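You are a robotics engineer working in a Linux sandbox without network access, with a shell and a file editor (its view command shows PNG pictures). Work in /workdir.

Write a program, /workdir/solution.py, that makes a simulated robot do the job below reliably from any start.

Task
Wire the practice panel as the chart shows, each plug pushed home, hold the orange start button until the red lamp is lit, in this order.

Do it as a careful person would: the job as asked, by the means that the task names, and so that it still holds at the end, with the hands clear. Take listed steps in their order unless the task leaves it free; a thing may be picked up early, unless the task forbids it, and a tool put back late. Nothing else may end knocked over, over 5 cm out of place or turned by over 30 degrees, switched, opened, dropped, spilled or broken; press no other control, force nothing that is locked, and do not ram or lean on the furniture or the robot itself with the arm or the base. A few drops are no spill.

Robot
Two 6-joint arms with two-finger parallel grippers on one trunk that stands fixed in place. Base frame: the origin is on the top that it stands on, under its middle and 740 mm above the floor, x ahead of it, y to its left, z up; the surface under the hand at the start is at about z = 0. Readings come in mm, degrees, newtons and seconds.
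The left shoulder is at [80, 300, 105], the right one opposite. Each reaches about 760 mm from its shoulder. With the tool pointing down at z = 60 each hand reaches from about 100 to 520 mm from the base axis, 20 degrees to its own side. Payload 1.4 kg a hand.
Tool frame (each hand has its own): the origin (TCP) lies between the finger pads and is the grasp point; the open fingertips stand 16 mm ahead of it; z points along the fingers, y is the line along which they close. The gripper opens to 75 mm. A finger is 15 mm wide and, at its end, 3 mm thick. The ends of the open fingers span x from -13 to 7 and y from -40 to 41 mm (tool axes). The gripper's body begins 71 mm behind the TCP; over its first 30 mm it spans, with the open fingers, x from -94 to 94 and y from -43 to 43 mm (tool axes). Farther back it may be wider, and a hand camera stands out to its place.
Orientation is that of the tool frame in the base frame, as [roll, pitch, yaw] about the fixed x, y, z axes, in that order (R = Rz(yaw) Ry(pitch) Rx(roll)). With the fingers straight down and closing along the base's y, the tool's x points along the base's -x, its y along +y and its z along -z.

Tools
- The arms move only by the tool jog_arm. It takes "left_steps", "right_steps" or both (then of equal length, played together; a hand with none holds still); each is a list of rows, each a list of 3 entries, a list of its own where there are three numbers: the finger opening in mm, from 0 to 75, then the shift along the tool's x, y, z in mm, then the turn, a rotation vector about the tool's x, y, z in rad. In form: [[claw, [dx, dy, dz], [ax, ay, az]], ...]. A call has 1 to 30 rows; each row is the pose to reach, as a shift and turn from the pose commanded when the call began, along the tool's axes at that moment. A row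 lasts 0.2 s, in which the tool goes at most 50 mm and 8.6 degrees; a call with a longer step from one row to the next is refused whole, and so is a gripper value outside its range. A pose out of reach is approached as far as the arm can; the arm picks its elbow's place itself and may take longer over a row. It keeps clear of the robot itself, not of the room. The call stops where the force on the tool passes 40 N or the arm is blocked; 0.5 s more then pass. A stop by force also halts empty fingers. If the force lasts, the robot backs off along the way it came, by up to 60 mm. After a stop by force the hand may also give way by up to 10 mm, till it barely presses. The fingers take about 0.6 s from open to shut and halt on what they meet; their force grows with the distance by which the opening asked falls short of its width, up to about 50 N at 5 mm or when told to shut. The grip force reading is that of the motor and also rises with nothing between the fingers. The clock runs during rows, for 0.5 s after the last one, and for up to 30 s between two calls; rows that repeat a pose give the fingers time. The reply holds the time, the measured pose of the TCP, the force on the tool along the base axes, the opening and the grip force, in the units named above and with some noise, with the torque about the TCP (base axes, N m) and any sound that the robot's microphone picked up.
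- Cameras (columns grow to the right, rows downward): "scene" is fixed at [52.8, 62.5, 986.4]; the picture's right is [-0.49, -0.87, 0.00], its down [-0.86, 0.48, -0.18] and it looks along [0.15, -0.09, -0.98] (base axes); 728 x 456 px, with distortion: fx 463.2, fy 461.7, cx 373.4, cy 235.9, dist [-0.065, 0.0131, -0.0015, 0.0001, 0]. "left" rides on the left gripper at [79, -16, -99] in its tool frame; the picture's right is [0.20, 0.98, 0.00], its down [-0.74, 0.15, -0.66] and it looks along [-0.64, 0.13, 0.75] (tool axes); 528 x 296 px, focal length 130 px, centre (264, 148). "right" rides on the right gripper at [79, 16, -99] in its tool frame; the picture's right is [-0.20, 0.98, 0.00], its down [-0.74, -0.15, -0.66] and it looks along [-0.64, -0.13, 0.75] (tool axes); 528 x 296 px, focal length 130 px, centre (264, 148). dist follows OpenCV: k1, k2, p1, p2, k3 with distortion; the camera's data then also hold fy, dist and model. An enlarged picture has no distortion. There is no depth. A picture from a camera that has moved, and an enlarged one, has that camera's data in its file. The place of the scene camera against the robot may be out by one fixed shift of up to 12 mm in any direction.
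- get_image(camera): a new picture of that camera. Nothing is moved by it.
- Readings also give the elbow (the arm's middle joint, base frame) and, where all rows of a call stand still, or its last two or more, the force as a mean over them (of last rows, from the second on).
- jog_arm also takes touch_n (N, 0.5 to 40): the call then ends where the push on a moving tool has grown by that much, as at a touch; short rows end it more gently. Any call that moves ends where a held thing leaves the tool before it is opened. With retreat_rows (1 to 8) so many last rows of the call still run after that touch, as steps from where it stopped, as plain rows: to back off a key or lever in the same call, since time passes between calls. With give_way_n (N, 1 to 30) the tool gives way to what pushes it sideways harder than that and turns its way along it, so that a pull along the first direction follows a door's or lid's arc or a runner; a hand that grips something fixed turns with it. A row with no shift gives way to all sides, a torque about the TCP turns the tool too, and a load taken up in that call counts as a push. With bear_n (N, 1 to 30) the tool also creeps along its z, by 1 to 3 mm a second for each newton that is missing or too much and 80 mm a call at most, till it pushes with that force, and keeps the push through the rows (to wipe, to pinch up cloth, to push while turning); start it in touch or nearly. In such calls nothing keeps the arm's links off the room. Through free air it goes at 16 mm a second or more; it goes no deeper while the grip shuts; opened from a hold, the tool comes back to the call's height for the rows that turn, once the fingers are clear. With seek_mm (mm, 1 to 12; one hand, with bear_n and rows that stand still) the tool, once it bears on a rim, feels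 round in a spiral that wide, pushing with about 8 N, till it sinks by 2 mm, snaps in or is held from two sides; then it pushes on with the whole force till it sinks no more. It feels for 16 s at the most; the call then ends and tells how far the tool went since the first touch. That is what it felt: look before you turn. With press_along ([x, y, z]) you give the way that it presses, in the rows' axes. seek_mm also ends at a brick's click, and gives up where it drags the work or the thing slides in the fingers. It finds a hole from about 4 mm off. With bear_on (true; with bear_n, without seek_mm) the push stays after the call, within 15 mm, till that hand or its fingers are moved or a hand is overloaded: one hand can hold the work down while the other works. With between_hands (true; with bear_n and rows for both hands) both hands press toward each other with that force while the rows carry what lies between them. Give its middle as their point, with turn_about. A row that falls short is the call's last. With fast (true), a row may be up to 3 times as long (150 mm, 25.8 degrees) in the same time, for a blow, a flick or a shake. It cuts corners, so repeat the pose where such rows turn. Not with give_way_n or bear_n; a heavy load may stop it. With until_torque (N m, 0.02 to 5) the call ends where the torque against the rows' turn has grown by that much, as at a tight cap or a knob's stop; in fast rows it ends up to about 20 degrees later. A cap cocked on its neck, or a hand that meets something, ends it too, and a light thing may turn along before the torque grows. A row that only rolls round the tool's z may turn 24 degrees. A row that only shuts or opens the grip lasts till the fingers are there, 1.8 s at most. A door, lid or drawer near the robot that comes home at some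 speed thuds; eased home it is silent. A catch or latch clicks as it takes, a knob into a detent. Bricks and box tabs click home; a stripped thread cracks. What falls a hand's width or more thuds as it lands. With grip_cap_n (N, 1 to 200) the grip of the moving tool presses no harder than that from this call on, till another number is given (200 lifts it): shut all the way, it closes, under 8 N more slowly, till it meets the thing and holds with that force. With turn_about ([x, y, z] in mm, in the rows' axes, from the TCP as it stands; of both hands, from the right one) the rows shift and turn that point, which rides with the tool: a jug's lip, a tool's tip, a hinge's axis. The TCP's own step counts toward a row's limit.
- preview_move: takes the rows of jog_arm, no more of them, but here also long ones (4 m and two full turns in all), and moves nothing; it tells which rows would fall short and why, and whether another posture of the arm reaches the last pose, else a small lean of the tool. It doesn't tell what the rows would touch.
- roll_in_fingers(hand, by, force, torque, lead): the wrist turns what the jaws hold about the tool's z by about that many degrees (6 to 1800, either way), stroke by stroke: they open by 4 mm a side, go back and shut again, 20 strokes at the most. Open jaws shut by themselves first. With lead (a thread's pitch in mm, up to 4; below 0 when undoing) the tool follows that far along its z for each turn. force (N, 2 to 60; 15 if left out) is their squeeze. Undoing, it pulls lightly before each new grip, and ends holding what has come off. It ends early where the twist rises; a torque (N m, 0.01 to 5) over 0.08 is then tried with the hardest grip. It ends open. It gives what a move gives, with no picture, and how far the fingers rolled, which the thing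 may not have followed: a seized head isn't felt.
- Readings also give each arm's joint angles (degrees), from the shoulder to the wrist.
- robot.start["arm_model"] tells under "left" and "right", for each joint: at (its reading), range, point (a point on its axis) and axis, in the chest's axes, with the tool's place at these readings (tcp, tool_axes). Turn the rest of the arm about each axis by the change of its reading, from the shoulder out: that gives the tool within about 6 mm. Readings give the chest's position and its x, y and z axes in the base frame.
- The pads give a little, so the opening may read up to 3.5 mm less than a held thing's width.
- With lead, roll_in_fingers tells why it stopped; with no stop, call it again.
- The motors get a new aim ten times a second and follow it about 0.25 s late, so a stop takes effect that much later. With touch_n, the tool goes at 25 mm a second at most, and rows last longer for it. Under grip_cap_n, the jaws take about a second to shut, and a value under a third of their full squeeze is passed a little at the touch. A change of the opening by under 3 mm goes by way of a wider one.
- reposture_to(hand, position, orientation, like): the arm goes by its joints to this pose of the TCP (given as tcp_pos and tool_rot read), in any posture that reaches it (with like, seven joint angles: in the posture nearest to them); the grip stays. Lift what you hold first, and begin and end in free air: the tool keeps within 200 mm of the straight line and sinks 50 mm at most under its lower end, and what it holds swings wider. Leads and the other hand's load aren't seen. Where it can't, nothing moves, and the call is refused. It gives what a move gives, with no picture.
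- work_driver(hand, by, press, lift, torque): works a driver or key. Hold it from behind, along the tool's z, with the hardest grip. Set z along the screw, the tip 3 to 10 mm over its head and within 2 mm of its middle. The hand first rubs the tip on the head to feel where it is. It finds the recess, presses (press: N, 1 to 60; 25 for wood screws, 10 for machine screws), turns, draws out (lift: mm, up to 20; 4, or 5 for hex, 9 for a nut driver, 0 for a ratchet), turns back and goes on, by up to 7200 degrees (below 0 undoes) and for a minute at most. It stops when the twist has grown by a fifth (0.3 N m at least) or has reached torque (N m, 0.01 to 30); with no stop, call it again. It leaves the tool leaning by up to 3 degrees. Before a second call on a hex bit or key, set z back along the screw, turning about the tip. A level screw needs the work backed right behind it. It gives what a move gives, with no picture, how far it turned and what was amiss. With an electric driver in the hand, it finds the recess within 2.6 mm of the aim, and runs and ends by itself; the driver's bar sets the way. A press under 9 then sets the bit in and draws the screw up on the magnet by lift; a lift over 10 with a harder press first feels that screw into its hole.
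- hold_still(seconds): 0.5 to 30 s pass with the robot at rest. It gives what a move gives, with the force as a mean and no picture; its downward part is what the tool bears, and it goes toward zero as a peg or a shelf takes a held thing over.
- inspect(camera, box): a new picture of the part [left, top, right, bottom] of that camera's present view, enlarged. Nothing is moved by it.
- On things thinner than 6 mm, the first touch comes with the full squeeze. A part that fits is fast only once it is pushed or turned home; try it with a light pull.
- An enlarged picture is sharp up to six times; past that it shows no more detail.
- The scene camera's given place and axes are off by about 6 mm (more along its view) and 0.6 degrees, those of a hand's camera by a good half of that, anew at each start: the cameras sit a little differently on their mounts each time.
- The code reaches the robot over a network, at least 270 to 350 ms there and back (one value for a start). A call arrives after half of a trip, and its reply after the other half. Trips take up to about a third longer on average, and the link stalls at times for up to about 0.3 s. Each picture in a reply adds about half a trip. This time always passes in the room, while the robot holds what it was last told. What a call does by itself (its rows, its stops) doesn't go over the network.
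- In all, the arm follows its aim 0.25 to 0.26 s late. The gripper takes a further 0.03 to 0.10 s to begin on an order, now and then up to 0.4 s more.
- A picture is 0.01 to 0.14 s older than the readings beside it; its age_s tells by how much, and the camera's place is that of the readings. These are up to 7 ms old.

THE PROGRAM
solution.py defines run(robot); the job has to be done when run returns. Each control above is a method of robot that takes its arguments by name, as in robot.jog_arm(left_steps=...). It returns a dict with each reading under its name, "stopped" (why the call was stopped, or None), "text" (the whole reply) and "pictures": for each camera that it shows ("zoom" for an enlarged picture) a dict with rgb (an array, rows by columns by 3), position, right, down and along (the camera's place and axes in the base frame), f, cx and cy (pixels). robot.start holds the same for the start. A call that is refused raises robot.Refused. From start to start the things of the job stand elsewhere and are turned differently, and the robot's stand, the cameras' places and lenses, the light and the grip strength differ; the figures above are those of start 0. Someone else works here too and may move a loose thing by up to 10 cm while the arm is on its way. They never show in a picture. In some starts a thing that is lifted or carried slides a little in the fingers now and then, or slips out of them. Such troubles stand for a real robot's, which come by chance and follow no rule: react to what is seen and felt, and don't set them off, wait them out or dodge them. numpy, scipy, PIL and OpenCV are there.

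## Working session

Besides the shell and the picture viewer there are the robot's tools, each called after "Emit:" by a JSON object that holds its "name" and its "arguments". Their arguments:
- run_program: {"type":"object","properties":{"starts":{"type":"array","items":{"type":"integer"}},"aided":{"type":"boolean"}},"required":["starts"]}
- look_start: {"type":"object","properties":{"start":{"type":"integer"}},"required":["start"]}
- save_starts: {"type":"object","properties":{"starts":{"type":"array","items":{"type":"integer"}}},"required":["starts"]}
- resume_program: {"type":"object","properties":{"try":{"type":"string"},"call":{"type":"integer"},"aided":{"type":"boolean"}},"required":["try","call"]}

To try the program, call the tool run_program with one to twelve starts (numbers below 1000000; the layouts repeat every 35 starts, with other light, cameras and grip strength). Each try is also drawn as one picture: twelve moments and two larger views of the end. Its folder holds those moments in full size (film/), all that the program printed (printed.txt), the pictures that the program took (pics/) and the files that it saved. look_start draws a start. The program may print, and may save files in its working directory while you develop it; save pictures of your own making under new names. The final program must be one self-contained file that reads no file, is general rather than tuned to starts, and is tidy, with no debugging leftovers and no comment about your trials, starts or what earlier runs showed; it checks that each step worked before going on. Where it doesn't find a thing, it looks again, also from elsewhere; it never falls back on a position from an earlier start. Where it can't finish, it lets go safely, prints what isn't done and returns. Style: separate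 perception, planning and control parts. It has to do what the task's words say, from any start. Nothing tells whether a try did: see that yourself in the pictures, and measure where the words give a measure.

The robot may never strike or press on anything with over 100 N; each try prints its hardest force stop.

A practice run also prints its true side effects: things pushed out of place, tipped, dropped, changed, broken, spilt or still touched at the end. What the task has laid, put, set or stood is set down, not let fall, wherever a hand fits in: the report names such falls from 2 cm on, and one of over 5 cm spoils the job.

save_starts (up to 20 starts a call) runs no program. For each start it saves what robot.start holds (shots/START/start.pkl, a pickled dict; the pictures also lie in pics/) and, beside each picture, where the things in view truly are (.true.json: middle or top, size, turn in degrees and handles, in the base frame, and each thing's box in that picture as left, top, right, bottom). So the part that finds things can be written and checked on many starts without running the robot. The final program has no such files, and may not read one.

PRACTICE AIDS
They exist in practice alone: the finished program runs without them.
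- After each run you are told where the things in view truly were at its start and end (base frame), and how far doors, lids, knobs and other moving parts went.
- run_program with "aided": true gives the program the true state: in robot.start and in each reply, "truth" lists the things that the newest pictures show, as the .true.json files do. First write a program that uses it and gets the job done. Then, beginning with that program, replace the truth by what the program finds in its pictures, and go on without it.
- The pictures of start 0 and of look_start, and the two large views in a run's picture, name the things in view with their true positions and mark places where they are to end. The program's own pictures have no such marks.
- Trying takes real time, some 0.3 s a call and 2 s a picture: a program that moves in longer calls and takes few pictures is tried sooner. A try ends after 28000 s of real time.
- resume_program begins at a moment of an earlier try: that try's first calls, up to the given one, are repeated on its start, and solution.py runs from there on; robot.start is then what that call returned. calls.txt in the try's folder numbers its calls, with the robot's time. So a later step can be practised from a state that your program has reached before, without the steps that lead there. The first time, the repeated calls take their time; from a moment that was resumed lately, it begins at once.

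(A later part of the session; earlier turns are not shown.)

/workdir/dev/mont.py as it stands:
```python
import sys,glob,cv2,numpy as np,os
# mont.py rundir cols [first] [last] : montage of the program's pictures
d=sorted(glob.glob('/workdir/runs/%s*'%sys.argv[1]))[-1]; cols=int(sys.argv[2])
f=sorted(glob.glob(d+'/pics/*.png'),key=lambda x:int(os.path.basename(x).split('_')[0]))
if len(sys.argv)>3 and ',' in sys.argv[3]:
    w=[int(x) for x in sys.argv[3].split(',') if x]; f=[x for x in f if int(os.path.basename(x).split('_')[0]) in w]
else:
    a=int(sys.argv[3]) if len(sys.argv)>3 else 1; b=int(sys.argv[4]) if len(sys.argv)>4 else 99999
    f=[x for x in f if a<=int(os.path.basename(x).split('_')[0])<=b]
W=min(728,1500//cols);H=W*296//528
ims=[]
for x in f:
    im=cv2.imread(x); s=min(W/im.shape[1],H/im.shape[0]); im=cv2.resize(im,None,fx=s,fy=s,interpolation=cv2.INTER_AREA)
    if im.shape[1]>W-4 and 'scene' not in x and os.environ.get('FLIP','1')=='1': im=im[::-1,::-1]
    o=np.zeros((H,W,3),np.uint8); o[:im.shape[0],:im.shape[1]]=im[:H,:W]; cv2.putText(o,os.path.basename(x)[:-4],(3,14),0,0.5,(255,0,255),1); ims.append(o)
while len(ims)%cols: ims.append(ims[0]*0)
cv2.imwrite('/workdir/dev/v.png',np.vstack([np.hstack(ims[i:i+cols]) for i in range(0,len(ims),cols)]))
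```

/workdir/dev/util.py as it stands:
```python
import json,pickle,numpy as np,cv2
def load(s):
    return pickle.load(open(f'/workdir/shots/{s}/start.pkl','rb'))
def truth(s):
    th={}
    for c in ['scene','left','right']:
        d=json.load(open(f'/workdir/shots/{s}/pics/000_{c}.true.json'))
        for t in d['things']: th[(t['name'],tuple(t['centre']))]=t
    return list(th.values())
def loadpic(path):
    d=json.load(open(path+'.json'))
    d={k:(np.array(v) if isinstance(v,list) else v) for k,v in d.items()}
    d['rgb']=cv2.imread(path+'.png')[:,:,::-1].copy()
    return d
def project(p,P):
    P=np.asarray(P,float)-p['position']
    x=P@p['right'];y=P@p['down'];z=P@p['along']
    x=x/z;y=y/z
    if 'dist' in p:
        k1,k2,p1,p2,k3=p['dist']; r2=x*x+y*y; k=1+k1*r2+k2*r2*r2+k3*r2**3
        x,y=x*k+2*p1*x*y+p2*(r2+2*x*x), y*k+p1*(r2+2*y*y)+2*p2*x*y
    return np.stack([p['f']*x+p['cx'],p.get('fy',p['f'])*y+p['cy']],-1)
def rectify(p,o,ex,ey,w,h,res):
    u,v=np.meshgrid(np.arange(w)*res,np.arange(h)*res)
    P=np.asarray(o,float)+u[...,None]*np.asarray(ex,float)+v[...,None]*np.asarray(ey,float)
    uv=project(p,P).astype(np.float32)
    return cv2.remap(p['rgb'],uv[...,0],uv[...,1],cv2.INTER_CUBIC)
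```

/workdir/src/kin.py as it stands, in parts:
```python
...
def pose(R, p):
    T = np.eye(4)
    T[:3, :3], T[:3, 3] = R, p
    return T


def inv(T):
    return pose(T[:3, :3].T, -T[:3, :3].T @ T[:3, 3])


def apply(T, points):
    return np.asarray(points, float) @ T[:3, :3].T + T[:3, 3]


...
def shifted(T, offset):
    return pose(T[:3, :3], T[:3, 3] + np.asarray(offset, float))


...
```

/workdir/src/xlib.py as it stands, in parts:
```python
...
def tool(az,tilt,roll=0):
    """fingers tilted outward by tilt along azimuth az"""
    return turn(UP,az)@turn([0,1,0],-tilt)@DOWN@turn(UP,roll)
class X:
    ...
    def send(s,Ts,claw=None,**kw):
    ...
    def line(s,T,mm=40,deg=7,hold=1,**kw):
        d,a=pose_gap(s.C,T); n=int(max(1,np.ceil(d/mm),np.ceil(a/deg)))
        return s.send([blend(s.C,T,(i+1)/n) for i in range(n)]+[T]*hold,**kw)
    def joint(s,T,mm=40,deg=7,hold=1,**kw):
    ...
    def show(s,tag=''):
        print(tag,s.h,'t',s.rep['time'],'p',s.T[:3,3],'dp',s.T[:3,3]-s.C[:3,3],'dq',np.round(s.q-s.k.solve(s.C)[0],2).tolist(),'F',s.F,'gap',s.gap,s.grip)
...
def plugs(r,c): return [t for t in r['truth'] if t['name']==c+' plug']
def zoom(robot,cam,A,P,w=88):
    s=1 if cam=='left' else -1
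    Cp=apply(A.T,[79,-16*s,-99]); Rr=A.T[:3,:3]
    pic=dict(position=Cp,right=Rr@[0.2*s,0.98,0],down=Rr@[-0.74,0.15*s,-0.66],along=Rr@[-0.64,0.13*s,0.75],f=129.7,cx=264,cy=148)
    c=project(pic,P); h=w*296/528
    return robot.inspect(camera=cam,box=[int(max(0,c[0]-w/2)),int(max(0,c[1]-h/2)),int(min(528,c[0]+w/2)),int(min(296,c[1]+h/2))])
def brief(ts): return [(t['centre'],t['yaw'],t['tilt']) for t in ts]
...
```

View /workdir/start0/pics/000_scene.png

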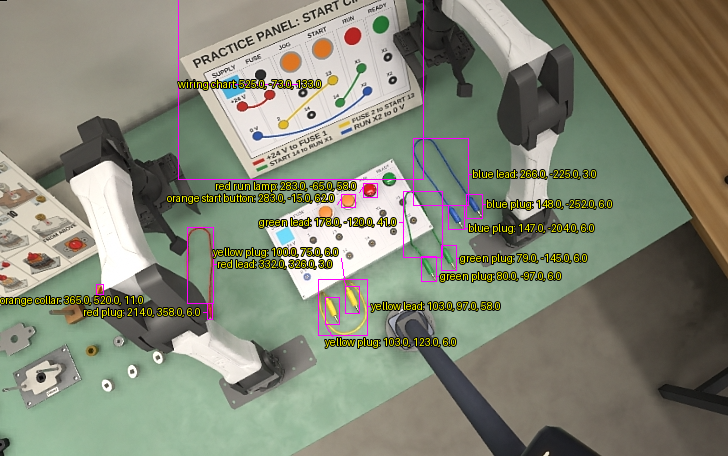

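View /workdir/dev/rect.png

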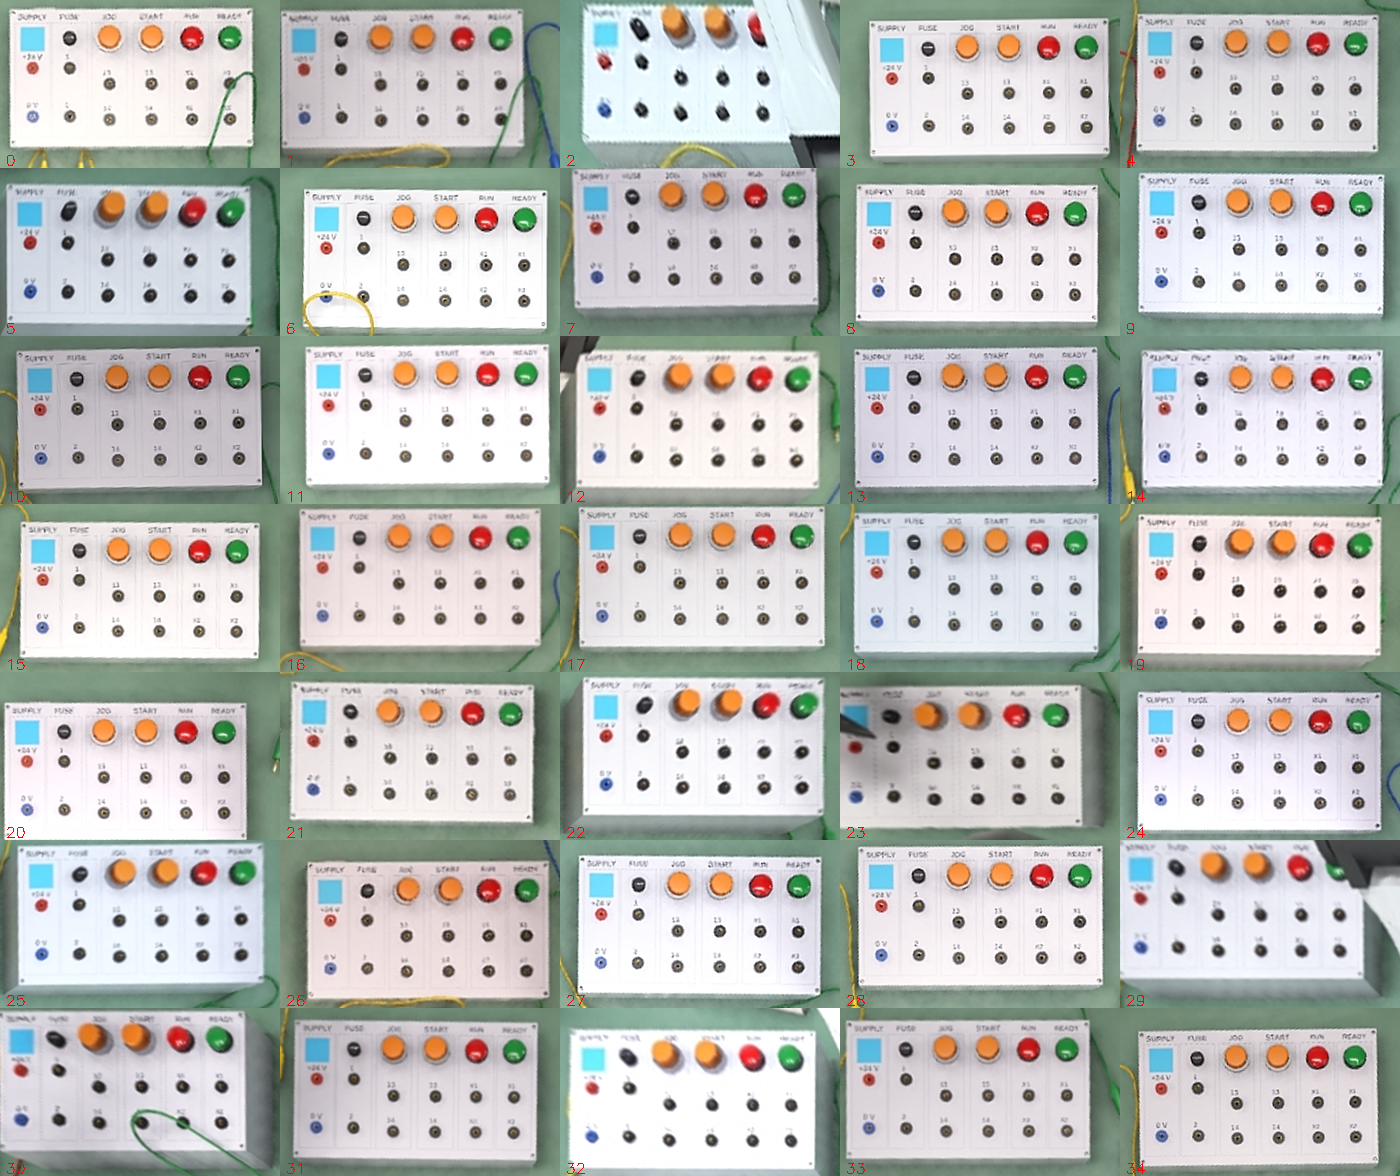

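```bash
cd /workdir && cat dev/tab.py dev/err.py dev/chart.py dev/t1.py; python dev/tab.py 2>&1 | head -60; ls runs/010_start34 runs/010_start34/pics; cat runs/010_start34/calls.txt | cut -c1-200
```

```text
import json,pickle,numpy as np
names=set()
for s in range(35):
    th={}
    for c in ['scene','left','right']:
        d=json.load(open(f'shots/{s}/pics/000_{c}.true.json'))
        for t in d['things']:
            th[(t['name'],tuple(t['centre']))]=t; names.add(t['name'])
    st=pickle.load(open(f'shots/{s}/start.pkl','rb'))
    p=st['pictures']['scene']
    out=f"{s:2d} cam{np.round(p['position']).astype(int).tolist()} f{p['f']:.0f} "
    for (n,c),t in th.items():
        if n=='orange start button': out+=f"btn{[int(x) for x in c]} "
        if n=='red run lamp': out+=f"lamp{[int(x) for x in c]}@{t['yaw']:.0f} "
        if n=='wiring chart': out+=f"chart{[int(x) for x in c[:2]]}@{t['yaw']:.0f} "
    out+='\n    '
    for (n,c),t in th.items():
        if 'plug' in n: out+=f"{n[0].upper()}({c[0]:.0f},{c[1]:.0f},{c[2]:.0f})@{t['yaw']:.0f}"+(f"t{t['tilt']}" if t['tilt']!=90 else '')+" "
    print(out)
print(names)
from t1 import *
np.set_printoptions(precision=2)
import os
if not os.path.exists('cams.pkl'):
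    out={}
    for s in [8,15,33]:
        D=pickle.load(open(f'/workdir/runs/012_start{s}/cal.pkl','rb')); P=true_panel(s)
        for r in D['rec']:
            v=View(r['pic']); v.doubt=(4,15); cam,score=PANEL.locate_camera(v,spot_table(v),P)
            cam2,n=refine_on_panel(v,P,cam)
            if score>8: out.setdefault((s,r['h']),[]).append((r['q'],r['T'],v.read,cam2,n,pose_gap(cam,cam2)))
    pickle.dump(out,open('cams.pkl','wb'))
out=pickle.load(open('cams.pkl','rb'))
am=load(8)['arm_model']
def frames(k,q):
    T=np.eye(4); pts=[];ax=[]
    for point,axis,ch in zip(k.points,k.axes,q-k.at):
        pts.append(apply(T,point)); ax.append(T[:3,:3]@axis)
        R=turn(axis,ch); T=T@pose(R,point-R@point)
    return np.array(pts),np.array(ax),T@k.home
def grav(k,q):
    p,a,T=frames(k,q)
    masses=[(1,(p[1]+p[2])/2,1.47),(2,(p[2]+p[3])/2,0.98),(3,(p[3]+p[4])/2,0.47),(4,apply(T,[-44,0,-166]),0.4),(5,apply(T,[-40,0,-100]),0.75)]
    return np.array([sum(a[j]@np.cross(c-p[j],-UP*9.81*m)/1000 for l,c,m in masses if l>=j) for j in range(6)])
if __name__=='__main__':
  for (s,h),L in out.items():
    k=Kinematics(am[h],np.array([0,0,105.]))
    print(s,h,'fk-vs-read',np.max([pose_gap(k.forward(q),T) for q,T,*_ in L],0), 'mount',np.mean([(inv(T)@rd)[:3,3] for q,T,rd,*_ in L],0),'blob-vs-edge',np.max([l[5] for l in L],0))
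    for mode in ['off','off+mount','off+mount+flex','off+mount+flex+play']:
        def err(x):
            e=[]
            for q,T,rd,cam,*_ in L:
                g=grav(k,q)
                dq=x[:6]+('flex' in mode)*x[12:18]*g+('play' in mode)*x[18:24]*np.tanh(g/0.1)
                M=inv(T)@rd
                if 'mount' in mode: M=nudged(M,np.r_[np.radians(x[6:9]),x[9:12]])
                Cm=k.forward(q+dq)@inv(k.forward(q))@T@M
                e.append(np.r_[np.degrees(rotvec(cam[:3,:3]@Cm[:3,:3].T))*4,cam[:3,3]-Cm[:3,3]])
            return np.r_[np.ravel(e),x[:6]/3,x[6:9]/0.4,x[9:12]/3,x[12:24]/1]
        r=least_squares(err,np.zeros(24)); e=r.fun[:-24].reshape(-1,6)
        print('  %-20s'%mode,'rms deg %.2f mm %.1f'%(np.sqrt((e[:,:3]**2).sum(1).mean())/4,np.sqrt((e[:,3:]**2).sum(1).mean())),r.x[:6],r.x[6:12] if mode.endswith('play') else '',r.x[13:18] if 'flex' in mode else '',r.x[19:] if 'play' in mode else '')
from t1 import *
np.set_printoptions(precision=2)
D=pickle.load(open('/workdir/runs/013_start10/cal.pkl','rb')); P=true_panel(10)
v=View(D['rec'][-2]['pic']); v.doubt=(1,12); cam,sc=PANEL.locate_camera(v,spot_table(v),P); cam,n=refine_on_panel(v,P,cam,doubt=(1,10))
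c=View(D['rec'][-1]['pic']); c.pose=cam
sp=spot_table(c)
guess={'supply':(117,90),'fuse':(182,106),'jog':(253,124),'start':(328,144),'run':(401,162),'ready':(471,180),'JOG 13':(242,198),'JOG 14':(235,250),'READY X1':(450,252),'READY X2':(434,303),'+24 V':(114,139),'0 V':(111,212),'RUN X2':(371,286)}
px=[];md=[]
for n,g in guess.items():
    d=np.linalg.norm(sp['pixels']-g,axis=1); j=d.argmin(); px.append(sp['pixels'][j] if d[j]<3 else g); md.append(ROUND_PARTS[n][:2]); print(n,d[j].round(1),sp['colours'][j],sp['radii'][j].round(1),end='; ')
px=np.array(px,float); md=np.array(md,float)
def pts(x,uv):
    k,tilt,s0,yaw,x0,y0=x[:6]; s=s0+k*uv[:,0]; y=k*uv[:,1]
    return np.stack([s*np.cos(tilt),y,s*np.sin(tilt)],1)@turn(UP,yaw).T+[x0,y0,0]
def err(x):
    cs=np.array([[-x[2]/x[0],210/x[0]],[-x[2]/x[0],-210/x[0]],[(x[6]-x[2])/x[0],-210/x[0]]])
    return np.r_[(c.project(pts(x,md))-px).ravel(),(c.project(pts(x,cs))-[[52,281],[470,394],[575,100]]).ravel()]
r=least_squares(err,[1.25,1.1,150,0,440,0,297]); print('\n',r.x,np.degrees(r.x[1]),np.abs(r.fun).max())
print([t for t in truth(10) if 'chart' in t['name']])
import sys,time; sys.path.insert(0,'/workdir/src')
from util import *; from vis import *
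np.set_printoptions(precision=1,suppress=True,linewidth=200)
def true_panel(s):
    t=truth(s)
    b=np.array([x for x in t if x['name']=='orange start button'][0]['centre']); l=[x for x in t if x['name']=='red run lamp'][0]
    R=turn(UP,l['yaw']+90); return pose(R,b*[1,1,0]-R@[48,-25,0])
if __name__=='__main__':
  out=[]
  for s in range(35):
    v=View(load(s)['pictures']['scene']); v.doubt=(1,12)
    t=time.time(); sp=spot_table(v); t1=time.time()-t
    cam,score,place=PANEL.search(v,sp)
    P=true_panel(s)
    out.append('%d:%.0f(%s)'%(s,score,'-' if place is None else '%.0f,%.1f'%pose_gap(P,place)))
  print(' '.join(out),t1,time.time()-t)
  for s in [8,15,33]:
    D=pickle.load(open(f'/workdir/runs/012_start{s}/cal.pkl','rb')); P=true_panel(s); out=[]
    for r in D['rec']:
        v=View(r['pic']); v.doubt=(4,8); t=time.time(); sp=spot_table(v)
        cam,score=PANEL.locate_camera(v,sp,P)
        out.append('%.0f(%s)'%(score,'-' if cam is None else '%.0f,%.1f'%pose_gap(cam,v.read)))
    print(' '.join(out),time.time()-t)
 0 cam[53, 62, 986] f463 btn[283, -15, 62] lamp[283, -65, 58]@-90 chart[525, -73]@-94 
    R(214,358,6)@-116 Y(103,123,6)@-93 Y(100,75,6)@-93 G(80,-97,6)@-90 G(79,-145,6)@-90 B(147,-204,6)@-88 B(148,-252,6)@-88 
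 1 cam[-152, 233, 1312] f593 btn[333, 85, 62] lamp[333, 35, 58]@-90 chart[566, 97]@-86 
    R(161,450,6)@-123 R(135,410,6)@-123 Y(141,229,6)@-114 Y(122,185,6)@-114 G(126,5,6)@-103 G(115,-42,6)@-103 B(175,-94,6)@-77 B(186,-141,6)@-77 
 2 cam[-611, -626, 636] f593 btn[333, -115, 62] lamp[333, -165, 58]@-90 
    R(126,206,6)@-71 Y(136,43,6)@-117 Y(125,-1,6)@-103 G(120,-167,6)@-79 G(129,-214,6)@-79 B(207,-311,6)@-98 B(201,-358,6)@-98 
 3 cam[19, -74, 1004] f593 btn[333, -115, 62] lamp[333, -165, 58]@-90 
    R(177,267,6)@-51 R(207,230,6)@-51 Y(101,132,6)@-59 Y(126,91,6)@-59 G(184,-279,6)@-69 G(202,-324,6)@-69 B(342,-379,6)@-69 B(359,-424,6)@-69 
 4 cam[49, 66, 950] f478 btn[333, -15, 62] lamp[333, -65, 58]@-90 
    R(142,228,6)@-95 R(138,180,6)@-95 Y(235,243,6)@-99 Y(228,196,6)@-99 G(336,-198,6)@-90 G(335,-246,6)@-90 B(190,-202,6)@-118 B(167,-244,6)@-118 
 5 cam[-289, 420, 600] f565 btn[333, -15, 62] lamp[333, -65, 58]@-90 
    R(262,329,6)@-104 Y(177,187,6)@-73 G(244,-183,6)@-88 G(246,-231,6)@-88 B(310,-279,6)@-102 B(300,-326,6)@-102 
 6 cam[31, -8, 974] f593 btn[333, -15, 62] lamp[333, -65, 58]@-90 
    R(218,366,6)@-124 R(191,326,6)@-124 Y(115,130,6)@-88 Y(117,82,6)@-88 G(160,-150,6)@-114 G(140,-194,6)@-114 B(348,-196,6)@-97 B(344,-244,6)@-96 
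 7 cam[-179, -213, 1279] f593 btn[333, -65, 62] lamp[333, -115, 58]@-90 
    R(227,321,6)@-73 R(241,275,6)@-73 Y(171,220,6)@-107 Y(157,175,6)@-107 G(154,-198,6)@-62 G(177,-241,6)@-62 B(198,-370,6)@-89 B(199,-418,6)@-89 
 8 cam[-12, -86, 933] f522 btn[333, -15, 62] lamp[333, -65, 58]@-90 
    R(272,378,6)@-79 R(281,331,6)@-79 Y(292,269,6)@-67 Y(310,225,6)@-67 G(305,-186,6)@-90 G(305,-234,6)@-90 B(206,-223,6)@-95 B(202,-271,6)@-95 
 9 cam[17, -18, 991] f542 btn[333, 85, 62] lamp[333, 35, 58]@-90 
    R(283,494,6)@-110 R(282,453,6)@-117 Y(211,371,6)@-81 Y(217,324,6)@-79 G(263,-86,6)@-107 G(249,-132,6)@-107 B(100,-171,6)@-65 B(120,-214,6)@-65 
10 cam[55, 51, 1014] f593 btn[333, -15, 62] lamp[333, -65, 58]@-90 
    R(342,372,6)@-79 R(351,325,6)@-79 Y(157,206,6)@-117 Y(136,163,6)@-117 G(139,-177,6)@-79 G(148,-224,6)@-79 B(270,-317,6)@-89 B(271,-365,6)@-89 
11 cam[43, -24, 984] f593 btn[333, -15, 62] lamp[333, -65, 58]@-90 
    R(207,365,6)@-127t89 R(179,326,6)@-128t89 Y(150,248,6)@-58 Y(175,207,6)@-59 G(168,-177,6)@-71 G(183,-223,6)@-71 B(316,-256,6)@-51 B(346,-294,6)@-52 
12 cam[-326, 542, 1060] f593 btn[333, -15, 62] lamp[333, -65, 58]@-90 
    R(293,377,6)@-89 R(294,329,6)@-89 Y(347,248,6)@-88 Y(349,201,6)@-88 G(311,-195,6)@-89 G(311,-243,6)@-89 B(153,-159,6)@-117 B(131,-202,6)@-117 
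13 cam[-24, 27, 998] f573 btn[283, 85, 62] lamp[283, 35, 58]@-90 
    R(303,434,6)@-115 R(283,390,6)@-115 Y(163,397,6)@-75 Y(175,350,6)@-75 G(239,-97,6)@-99 G(232,-145,6)@-99 B(96,-57,6)@-92 B(94,-105,6)@-92 
14 cam[-104, 77, 1330] f593 btn[283, 35, 62] lamp[283, -15, 58]@-90 
    R(186,448,6)@-78 R(197,401,6)@-78 Y(144,277,6)@-80 Y(152,230,6)@-80 G(63,-63,6)@-80 G(72,-111,6)@-80 B(264,-209,6)@-94 B(260,-257,6)@-94 
15 cam[39, 23, 1016] f593 btn[333, -15, 62] lamp[333, -65, 58]@-90 
    R(279,385,6)@-68 R(297,340,6)@-68 Y(233,243,6)@-113 Y(214,199,6)@-113 G(155,-167,6)@-130 G(124,-203,6)@-130 B(184,-304,6)@-91t89 B(195,-351,6)@-86 
16 cam[29, 168, 991] f529 btn[333, 35, 62] lamp[333, -15, 58]@-90 chart[536, -53]@-90 
    R(172,410,6)@-60 Y(104,169,6)@-129 Y(74,131,6)@-129 G(125,-31,6)@-119 G(101,-73,6)@-119 B(123,-184,6)@-70 B(139,-229,6)@-70 
17 cam[47, 156, 1015] f558 btn[333, 35, 62] lamp[333, -15, 58]@-90 chart[540, 143]@-94 
    R(318,435,6)@-86 R(321,387,6)@-86 Y(189,295,6)@-126 Y(161,256,6)@-126 G(196,-144,6)@-93 G(193,-192,6)@-93 B(239,-279,6)@-91 B(239,-327,6)@-91 
18 cam[-3, -36, 963] f593 btn[333, -15, 62] lamp[333, -65, 58]@-90 
    R(146,315,6)@-80 R(154,268,6)@-80 Y(263,251,6)@-84 Y(268,203,6)@-84 G(152,-96,6)@-113 G(134,-141,6)@-112 B(285,-252,6)@-114 B(265,-296,6)@-114 
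19 cam[-120, 292, 886] f521 btn[333, -65, 62] lamp[333, -115, 58]@-90 
    R(261,346,6)@-97 Y(297,200,6)@-71 Y(312,155,6)@-71 G(269,-216,6)@-90 G(268,-264,6)@-90 B(296,-391,6)@-117 B(273,-434,6)@-117 
20 cam[74, -48, 1005] f568 btn[333, -115, 62] lamp[333, -165, 58]@-90 
    R(94,182,6)@-80 R(103,135,6)@-80 Y(213,153,6)@-99 Y(206,106,6)@-99 G(318,-292,6)@-106 G(305,-338,6)@-106 B(192,-450,6)@-68 
21 cam[60, -211, 1025] f453 btn[333, -15, 62] lamp[333, -65, 58]@-90 chart[549, 129]@-83 
    R(255,365,6)@-74 R(268,319,6)@-74 Y(312,245,6)@-53 Y(341,207,6)@-53 G(339,-202,6)@-81 G(347,-249,6)@-81 B(339,-337,6)@-124 B(312,-377,6)@-124 
22 cam[-141, 415, 734] f513 btn[333, -115, 62] lamp[333, -165, 58]@-90 
    R(112,179,6)@-96 R(107,132,6)@-96 Y(307,143,6)@-122 Y(282,102,6)@-122 G(159,-254,6)@-71 G(175,-299,6)@-71 B(302,-380,6)@-117 B(281,-423,6)@-117 
23 cam[-158, -86, 814] f452 btn[366, 178, 62] lamp[331, 143, 58]@-135 chart[577, 15]@-131 
    R(385,526,6)@-126 R(357,488,6)@-126 Y(483,460,6)@-132 Y(451,424,6)@-132 G(223,85,6)@-112 G(205,40,6)@-112 B(79,158,6)@-175 B(31,153,6)@-175 
24 cam[86, 4, 998] f518 btn[333, -115, 62] lamp[333, -165, 58]@-90 
    R(126,124,6)@-59 R(151,83,6)@-59 Y(223,197,6)@-76 Y(235,150,6)@-76 G(331,-299,6)@-72 G(346,-345,6)@-72 
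25 cam[-25, 401, 858] f539 btn[333, -115, 62] lamp[333, -165, 58]@-90 
    R(332,285,6)@-67 R(351,240,6)@-67 Y(270,146,6)@-112 Y(252,101,6)@-112 G(101,-154,6)@-75 G(113,-200,6)@-75 B(164,-336,6)@-121 B(139,-378,6)@-121 
26 cam[94, 126, 953] f444 btn[333, -115, 62] lamp[333, -165, 58]@-90 
    R(106,145,6)@-73 R(120,99,6)@-73 Y(143,38,6)@-113 Y(125,-6,6)@-113 G(147,-264,6)@-74 G(160,-310,6)@-74 B(287,-303,6)@-71 B(302,-348,6)@-71 
27 cam[66, 36, 980] f520 btn[333, -115, 62] lamp[333, -165, 58]@-90 
    R(149,245,6)@-116 R(116,207,6)@-114 Y(125,70,6)@-58 Y(160,36,6)@-59 G(104,-172,6)@-56 G(131,-211,6)@-56 B(154,-320,6)@-99 
28 cam[54, 62, 1008] f571 btn[333, -15, 62] lamp[333, -65, 58]@-90 
    R(245,341,6)@-50 Y(150,215,6)@-84 Y(155,167,6)@-84 G(183,-181,6)@-107 G(169,-227,6)@-107 B(251,-277,6)@-93 B(248,-325,6)@-93 
29 cam[-291, -608, 1018] f593 btn[333, -15, 62] lamp[333, -65, 58]@-90 
    R(280,336,6)@-118 R(257,294,6)@-118 Y(172,255,6)@-100 Y(164,208,6)@-100 B(232,-305,6)@-56 B(262,-343,6)@-53 
runs/010_start34:
calls.txt
film
film.png
pics
printed.txt
solution.py

runs/010_start34/pics:
037_zoom.json
037_zoom.png
040_zoom.json
040_zoom.png
041_zoom.json
041_zoom.png
044_zoom.json
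044_zoom.png
045_zoom.json
045_zoom.png
047_zoom.json
047_zoom.png
048_zoom.json
048_zoom.png
1 0.2 s get_image
2 2.5 s jog_arm
3 2.8 s inspect
4 5.5 s jog_arm
5 5.8 s inspect
6 8.1 s jog_arm
7 8.4 s inspect
8 10.2 s jog_arm
9 10.6 s inspect
10 16.0 s jog_arm
11 17.6 s jog_arm
12 17.9 s inspect
13 20.1 s jog_arm
14 23.4 s jog_arm
15 23.7 s get_image
16 24.2 s inspect
17 24.7 s get_image
18 26.5 s jog_arm
19 26.8 s inspect
20 28.7 s jog_arm
21 29.0 s inspect
22 30.8 s jog_arm
23 31.1 s inspect
24 33.0 s jog_arm
25 33.3 s inspect
26 33.9 s inspect
27 35.7 s jog_arm
28 36.0 s inspect
29 39.6 s jog_arm
30 40.0 s inspect
31 40.5 s inspect
32 45.5 s jog_arm
33 45.8 s inspect
34 46.3 s inspect
35 48.4 s jog_arm
36 48.7 s inspect
37 49.2 s inspect
```

```bash
cd /workdir && ls runs/006_start34/pics runs/007_start34/pics | grep png | tr '\n' ' '; python dev/mont.py 006 3; cp dev/v.png dev/v1.png; python dev/mont.py 010 3; cat runs/006_start34/solution.py; cat runs/010_start34/solution.py; cat runs/010_start34/printed.txt
```

```text
000_left.png 000_right.png 000_scene.png 001_scene.png 003_zoom.png 006_zoom.png 008_zoom.png 010_zoom.png 015_zoom.png 019_right.png 020_zoom.png 021_scene.png 022_scene.png 024_zoom.png 026_zoom.png 029_zoom.png 031_zoom.png 032_zoom.png 034_zoom.png 037_zoom.png 039_zoom.png 042_zoom.png 044_zoom.png 046_zoom.png 049_zoom.png 051_zoom.png 053_zoom.png 056_zoom.png 058_zoom.png 060_zoom.png 063_zoom.png 065_zoom.png 067_zoom.png 070_zoom.png 071_zoom.png import sys; sys.path.insert(0,'/workdir/src'); sys.path.insert(0,'/workdir/dev')
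from xlib import *
from util import *
def plugs(r,c): return [t for t in r['truth'] if t['name']==c+' plug']
def zoom(robot,cam,A,P,w=88):
    p=A.rep['pictures'].get(cam) if False else None
    s=1 if cam=='left' else -1
    Cp=apply(A.T,[79,-16*s,-99]); Rr=A.T[:3,:3]
    pic=dict(position=Cp,right=Rr@[0.2*s,0.98,0],down=Rr@[-0.74,0.15*s,-0.66],along=Rr@[-0.64,0.13*s,0.75],f=129.7,cx=264,cy=148)
    c=project(pic,P); h=w*296/528
    return robot.inspect(camera=cam,box=[int(c[0]-w/2),int(c[1]-h/2),int(c[0]+w/2),int(c[1]+h/2)])
def run(robot):
    L=X(robot,'left'); R=X(robot,'right')
    r=robot.get_image(camera='scene')
    t=plugs(r,'red')[1]; print(t)
    y=np.radians(t['yaw']); d=np.array([np.sin(y),-np.cos(y),0]); c=np.array(t['centre'])
    th=np.radians(60); z=np.cos(th)*d-np.sin(th)*UP; x=np.sin(th)*d+np.cos(th)*UP
    G=pose(np.stack([x,np.cross(z,x),z],1),c-14*d+[0,0,10])
    L.joint(shifted(G,[0,0,30]),claw=32); L.show()
    zoom(robot,'left',L,c,176)
    L.line(shifted(G,[0,0,-15]),mm=5,touch_n=4,hold=0); L.show()
    zoom(robot,'left',L,c,176)
    L.send([L.C]*5,claw=0); L.show()
    r=zoom(robot,'left',L,c,132); print(plugs(r,'red'))
    L.line(shifted(L.C,[0,0,50]),mm=20); L.show()
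    r=zoom(robot,'left',L,L.T[:3,3],132); print(plugs(r,'red'))
    S=np.array([298,86,54.])
    Rt=tool(-30,60)
    H=pose(Rt,S+[0,0,22+18+30]-turn(UP,-30)@[9.5,0,0])
    L.joint(shifted(H,[0,0,30]),mm=30,deg=5); L.line(H,hold=3); L.show()
    r=zoom(robot,'left',L,S+[0,0,30],176); print(plugs(r,'red'))
    R.joint(pose(tool(0,30),[380,-300,200]),claw=75)
    R.joint(pose(tool(70,30),[270,-100,150])); R.show()
    robot.get_image(camera='right')
    r=zoom(robot,'right',R,S+[0,0,30],88); print(plugs(r,'red'))
    robot.get_image(camera='scene')
import sys; sys.path.insert(0,'/workdir/src')
from xlib import *
K=np.array([80,80,80,10,10,10.])
def run(robot):
    L=X(robot,'left'); R=X(robot,'right'); L.claw=0
    S=np.array([298,86,54.])
    def held():
        r=zoom(robot,'left',L,S+[0,0,15],110); p=max(plugs(r,'red'),key=lambda t:t['centre'][2]); print('   ',brief([p])); return np.array(p['centre'])
    c=held()
    T0=L.T.copy()
    along=(T0[:3,:3].T@-UP).tolist()
    L.send([L.C]*5,bear_n=15,seek_mm=4,press_along=along); L.show(); print('   rot',np.degrees(rotvec(L.T[:3,:3]@T0[:3,:3].T)),L.M*10); held()
    zoom(robot,'right',R,S+[0,0,15],88)
    L.send([L.C]*20,bear_n=28,press_along=along,give_way_n=2); L.show(); print('   rot',np.degrees(rotvec(L.T[:3,:3]@T0[:3,:3].T)),L.M*10); held()
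    zoom(robot,'right',R,S+[0,0,15],88)
    L.send([L.C]*4,claw=28); L.show(); held()
    zoom(robot,'right',R,S+[0,0,15],88)
    [([298.0, 85.0, 86.0], -120.0, 1)]
   ! stopped in row 5 (left hand): it sank and bears again, or is held from two sides; the commanded pose is now the measured one ['the left tool went since the first touch: [-0.3, 0.3, -11.3]', 'stopped in row 5 (left hand): it sank and bears again, or is held from two sides; the commanded pose is now the measured one']
 left t 39.6 p [285.2  87.3  88.5] dp [0. 0. 0.] dq [-0.11, -0.1, 0.02, -0.03, -0.1, -0.02] F [-0.9  0.  -0.6] gap 11.0 53.8
   rot [-1.  -1.4  0.5] [ 0.2 -0.5  0. ]
    [([298.0, 86.0, 67.0], -119.0, 2)]
   ! None ['heard: snap']
 left t 45.5 p [281.6  87.2  75.1] dp [ -3.6  -0.1 -13.4] dq [4.19, 1.5, 15.12, -29.63, 7.1, 0.28] F [ 0.5  1.5 11.1] gap 11.1 54.3
   rot [-10.1 -11.2   3. ] [ 2.  -2.3  0.1]
    [([298.0, 87.0, 63.0], -118.0, 3)]
 left t 48.4 p [277.4  89.   65.7] dp [ -7.8   1.7 -22.8] dq [4.29, 1.6, 15.12, -27.23, 6.4, 0.38] F [ 1.8  0.5 13.9] gap 28.1 0.0
    [([297.0, 86.0, 63.0], -118.0, 1)]
```

View /workdir/dev/v1.png

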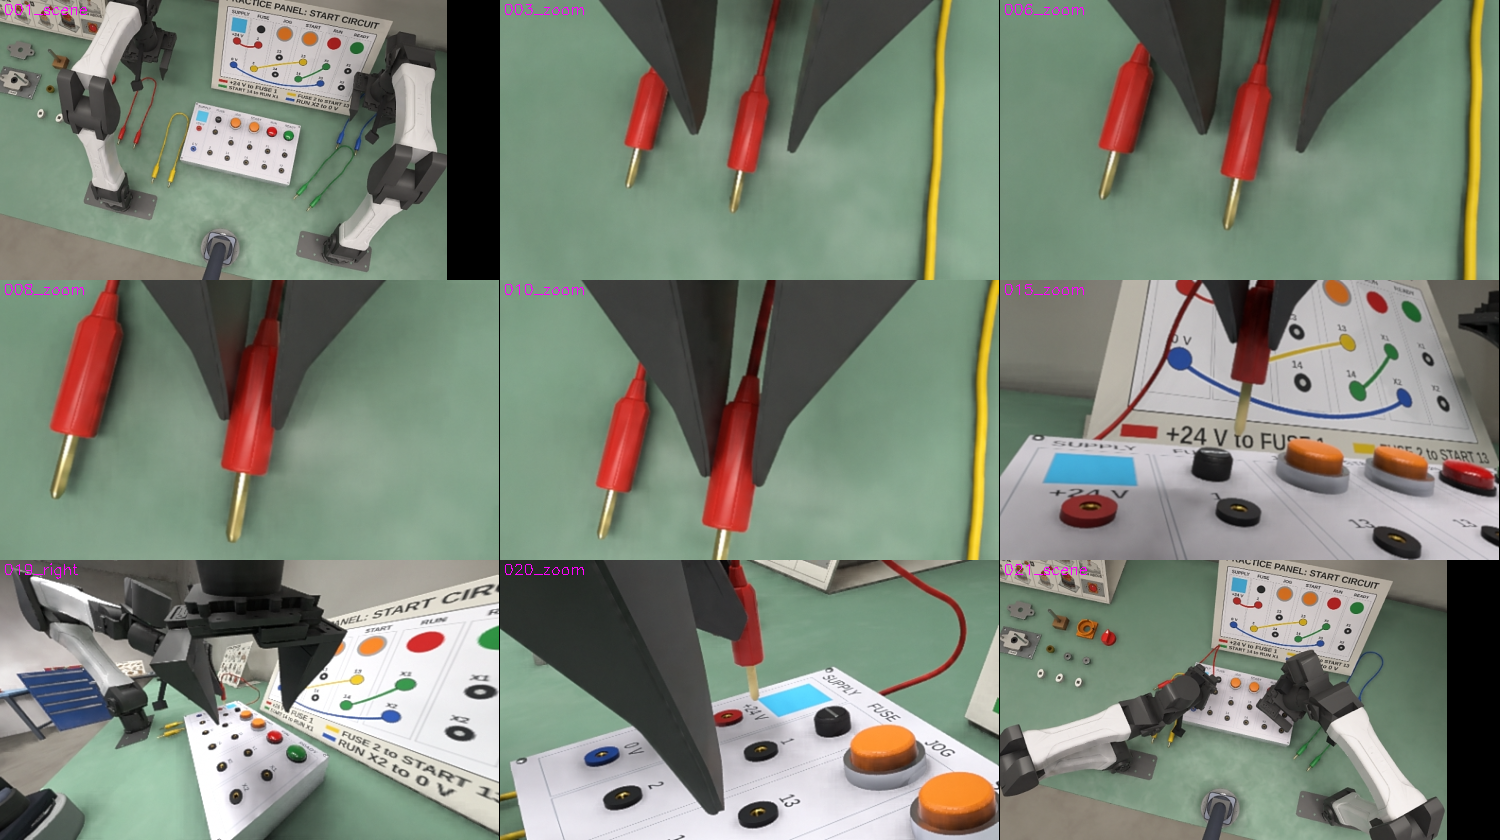

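View /workdir/dev/v.png

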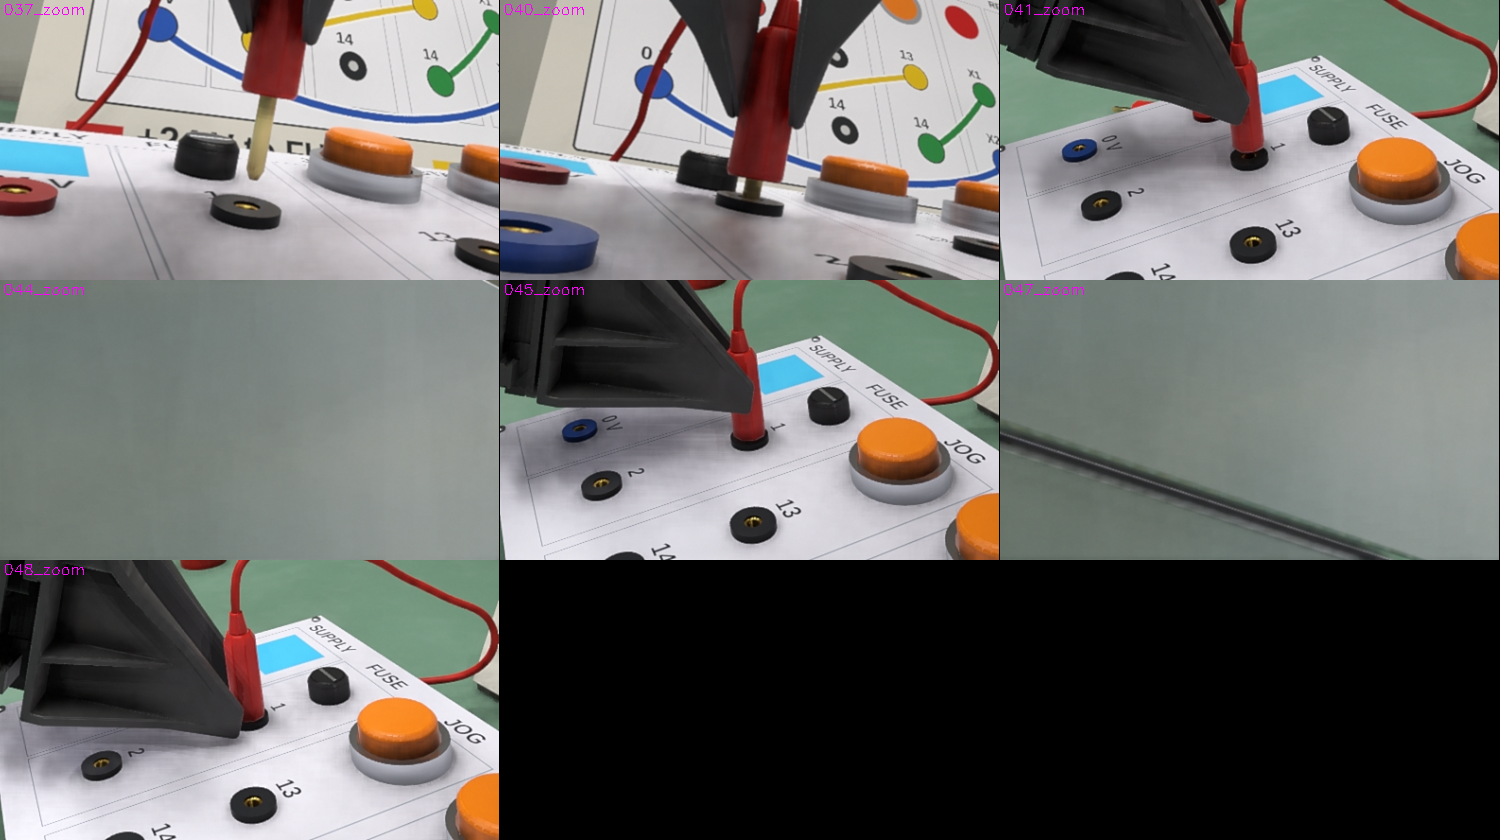

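```bash
cd /workdir && cat runs/006_start34/calls.txt | head -20; cat runs/006_start34/printed.txt; python dev/tab.py | tail -12
cat > solution.py <<'E'
import sys; sys.path.insert(0,'/workdir/src')
from xlib import *
def run(robot):
    L=X(robot,'left'); L.claw=0
    def held():
        r=zoom(robot,'left',L,apply(L.T,[10,0,20]),132); ps=plugs(r,'red'); p=min(ps,key=lambda t:np.linalg.norm(np.array(t['centre'])-L.T[:3,3])); 
        print('   ',brief([p]),apply(inv(L.T),p['centre']),[ (t['name'],t['centre']) for t in r['truth'] if 'start' in t['name']])
    Rt=tool(72,5)
    L.joint(pose(Rt,[290,215,90])); L.line(pose(Rt,[290,215,62]),hold=2); L.show(); held()
    L.send([L.C]*5,grip_cap_n=15); L.show()
    for i in range(12):
        L.line(shifted(L.C,[-1.5,-5,0]),hold=2); L.show(); held()
    L.line(shifted(L.C,[10,50,0]),hold=2); L.show(); held()
    L.send([L.C]*5,grip_cap_n=200); L.show(); held()
E
```

```text
1 0.2 s get_image
2 2.5 s jog_arm
3 2.8 s inspect
4 5.5 s jog_arm
5 5.8 s inspect
6 8.1 s jog_arm
7 8.4 s inspect
8 10.2 s jog_arm
9 10.6 s inspect
10 16.0 s jog_arm
11 17.6 s jog_arm
12 17.9 s inspect
13 20.1 s jog_arm
14 23.4 s jog_arm
15 23.7 s get_image
16 24.2 s inspect
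17 24.7 s get_image
{'name': 'red plug', 'centre': [233.0, 305.0, 6.0], 'size': [12.0, 12.0, 52.0], 'yaw': -92.0, 'tilt': 90, 'foot_top_z': [0.0, 12.0]}
 left t 2.5 p [246.5 301.1  45.3] dp [-0.5 -3.4 -0.7] dq [0.24, 0.79, -0.4, 0.42, -0.62, 0.48] F [ 2.8 -0.4  0.3] gap 32.5 0.0
   ! stopped in row 9 (left hand): the force on the tool changed by as much as was asked; the commanded pose now lies on the row's line, as far along as the tool got ["stopped in row 9 (left hand): the force on the tool changed by as much as was asked; the commanded pose now lies on the row's line, as far along as the tool got"]
 left t 5.5 p [247.6 301.1  18. ] dp [0. 0. 0.] dq [-0.04, 0.05, -0.08, 0.03, 0.03, 0.06] F [ 0.  -0.2 -0.3] gap 32.5 0.0
 left t 8.1 p [247.4 301.3  18.1] dp [-0.2  0.2  0.1] dq [0.06, 0.05, -0.08, 0.13, 0.13, -0.04] F [-1.1 -0.5  0.4] gap 11.2 54.7
[{'name': 'red plug', 'centre': [234.0, 353.0, 6.0], 'size': [12.0, 12.0, 52.0], 'yaw': -92.0, 'tilt': 90, 'foot_top_z': [0.0, 12.0]}, {'name': 'red plug', 'centre': [233.0, 302.0, 6.0], 'size': [12.0, 12.0, 52.0], 'yaw': -90.0, 'tilt': 90, 'foot_top_z': [0.0, 13.0]}]
 left t 10.2 p [246.6 301.1  60.7] dp [-1.   0.  -7.3] dq [0.06, 1.06, 0.8, -1.17, 0.03, 0.06] F [-0.3  1.2 -1.2] gap 11.2 54.2
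[{'name': 'red plug', 'centre': [234.0, 353.0, 6.0], 'size': [12.0, 12.0, 52.0], 'yaw': -92.0, 'tilt': 90, 'foot_top_z': [0.0, 12.0]}, {'name': 'red plug', 'centre': [231.0, 302.0, 48.0], 'size': [12.0, 12.0, 52.0], 'yaw': -90.0, 'tilt': 91, 'foot_top_z': [42.0, 55.0]}]
 left t 17.6 p [288.6  91.5 125.1] dp [-1.2  0.8  1.1] dq [0.02, -0.39, -0.26, 0.76, -0.2, -0.35] F [-0.6  0.6  1.7] gap 11.2 54.5
[{'name': 'red plug', 'centre': [292.0, 248.0, 6.0], 'size': [12.0, 12.0, 52.0], 'yaw': -141.0, 'tilt': 88, 'foot_top_z': [-3.0, 16.0]}, {'name': 'red plug', 'centre': [301.0, 90.0, 103.0], 'size': [12.0, 12.0, 52.0], 'yaw': -120.0, 'tilt': 2, 'foot_top_z': [77.0, 129.0]}]
 right t 23.4 p [ 271.2 -100.8  150.7] dp [ 1.2 -0.8  0.7] dq [-0.01, 0.58, -0.85, 0.69, 0.51, 0.47] F [1.1 0.4 0. ] gap 75.2 0.0
[{'name': 'red plug', 'centre': [292.0, 248.0, 6.0], 'size': [12.0, 12.0, 52.0], 'yaw': -141.0, 'tilt': 88, 'foot_top_z': [-3.0, 16.0]}, {'name': 'red plug', 'centre': [300.0, 90.0, 102.0], 'size': [12.0, 12.0, 52.0], 'yaw': -120.0, 'tilt': 2, 'foot_top_z': [76.0, 128.0]}]
    R(280,336,6)@-118 R(257,294,6)@-118 Y(172,255,6)@-100 Y(164,208,6)@-100 B(232,-305,6)@-56 B(262,-343,6)@-53 
30 cam[-145, -443, 759] f593 btn[333, 185, 62] lamp[333, 135, 58]@-90 chart[538, 279]@-87 
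    R(104,494,6)@-114 R(84,451,6)@-114 Y(193,480,6)@-93 Y(190,432,6)@-93t89 G(100,80,6)@-68 G(118,36,6)@-68 B(134,-16,6)@-69 B(151,-61,6)@-69 
31 cam[-66, 32, 976] f587 btn[283, 85, 62] lamp[283, 35, 58]@-90 chart[494, 12]@-96 
    R(179,437,6)@-117 Y(277,342,6)@-98t89 Y(270,295,6)@-98 G(319,-96,6)@-124 G(292,-136,6)@-124 B(197,-190,6)@-54 B(225,-228,6)@-54 
32 cam[-209, -454, 668] f482 btn[333, -15, 62] lamp[333, -65, 58]@-90 
    R(223,326,6)@-78 R(233,279,6)@-78 Y(173,228,6)@-117 Y(152,185,6)@-117 G(158,-160,6)@-53 G(187,-198,6)@-53 B(162,-330,6)@-82 
33 cam[32, -50, 942] f519 btn[333, -15, 62] lamp[333, -65, 58]@-90 
    R(312,371,6)@-92 R(310,323,6)@-92 Y(260,269,6)@-115 Y(239,226,6)@-115 G(275,-185,6)@-70 G(292,-230,6)@-70 B(179,-193,6)@-83 B(184,-241,6)@-83 
34 cam[22, -24, 1000] f593 btn[333, -15, 62] lamp[333, -65, 58]@-90 
    R(234,353,6)@-92 R(233,305,6)@-92 Y(149,226,6)@-91 Y(149,178,6)@-91 G(195,-178,6)@-120 G(171,-220,6)@-120 B(367,-263,6)@-101 B(361,-316,6)@-96 
{'white cam', 'green lead', 'blue plug', 'orange jog button', 'red lead', 'red plug', 'yellow lead', 'green plug', 'red run lamp', 'red pointer knob', 'orange collar', 'orange start button', 'yellow plug', 'blue lead', 'steel thumb nut', 'wiring chart'}
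```

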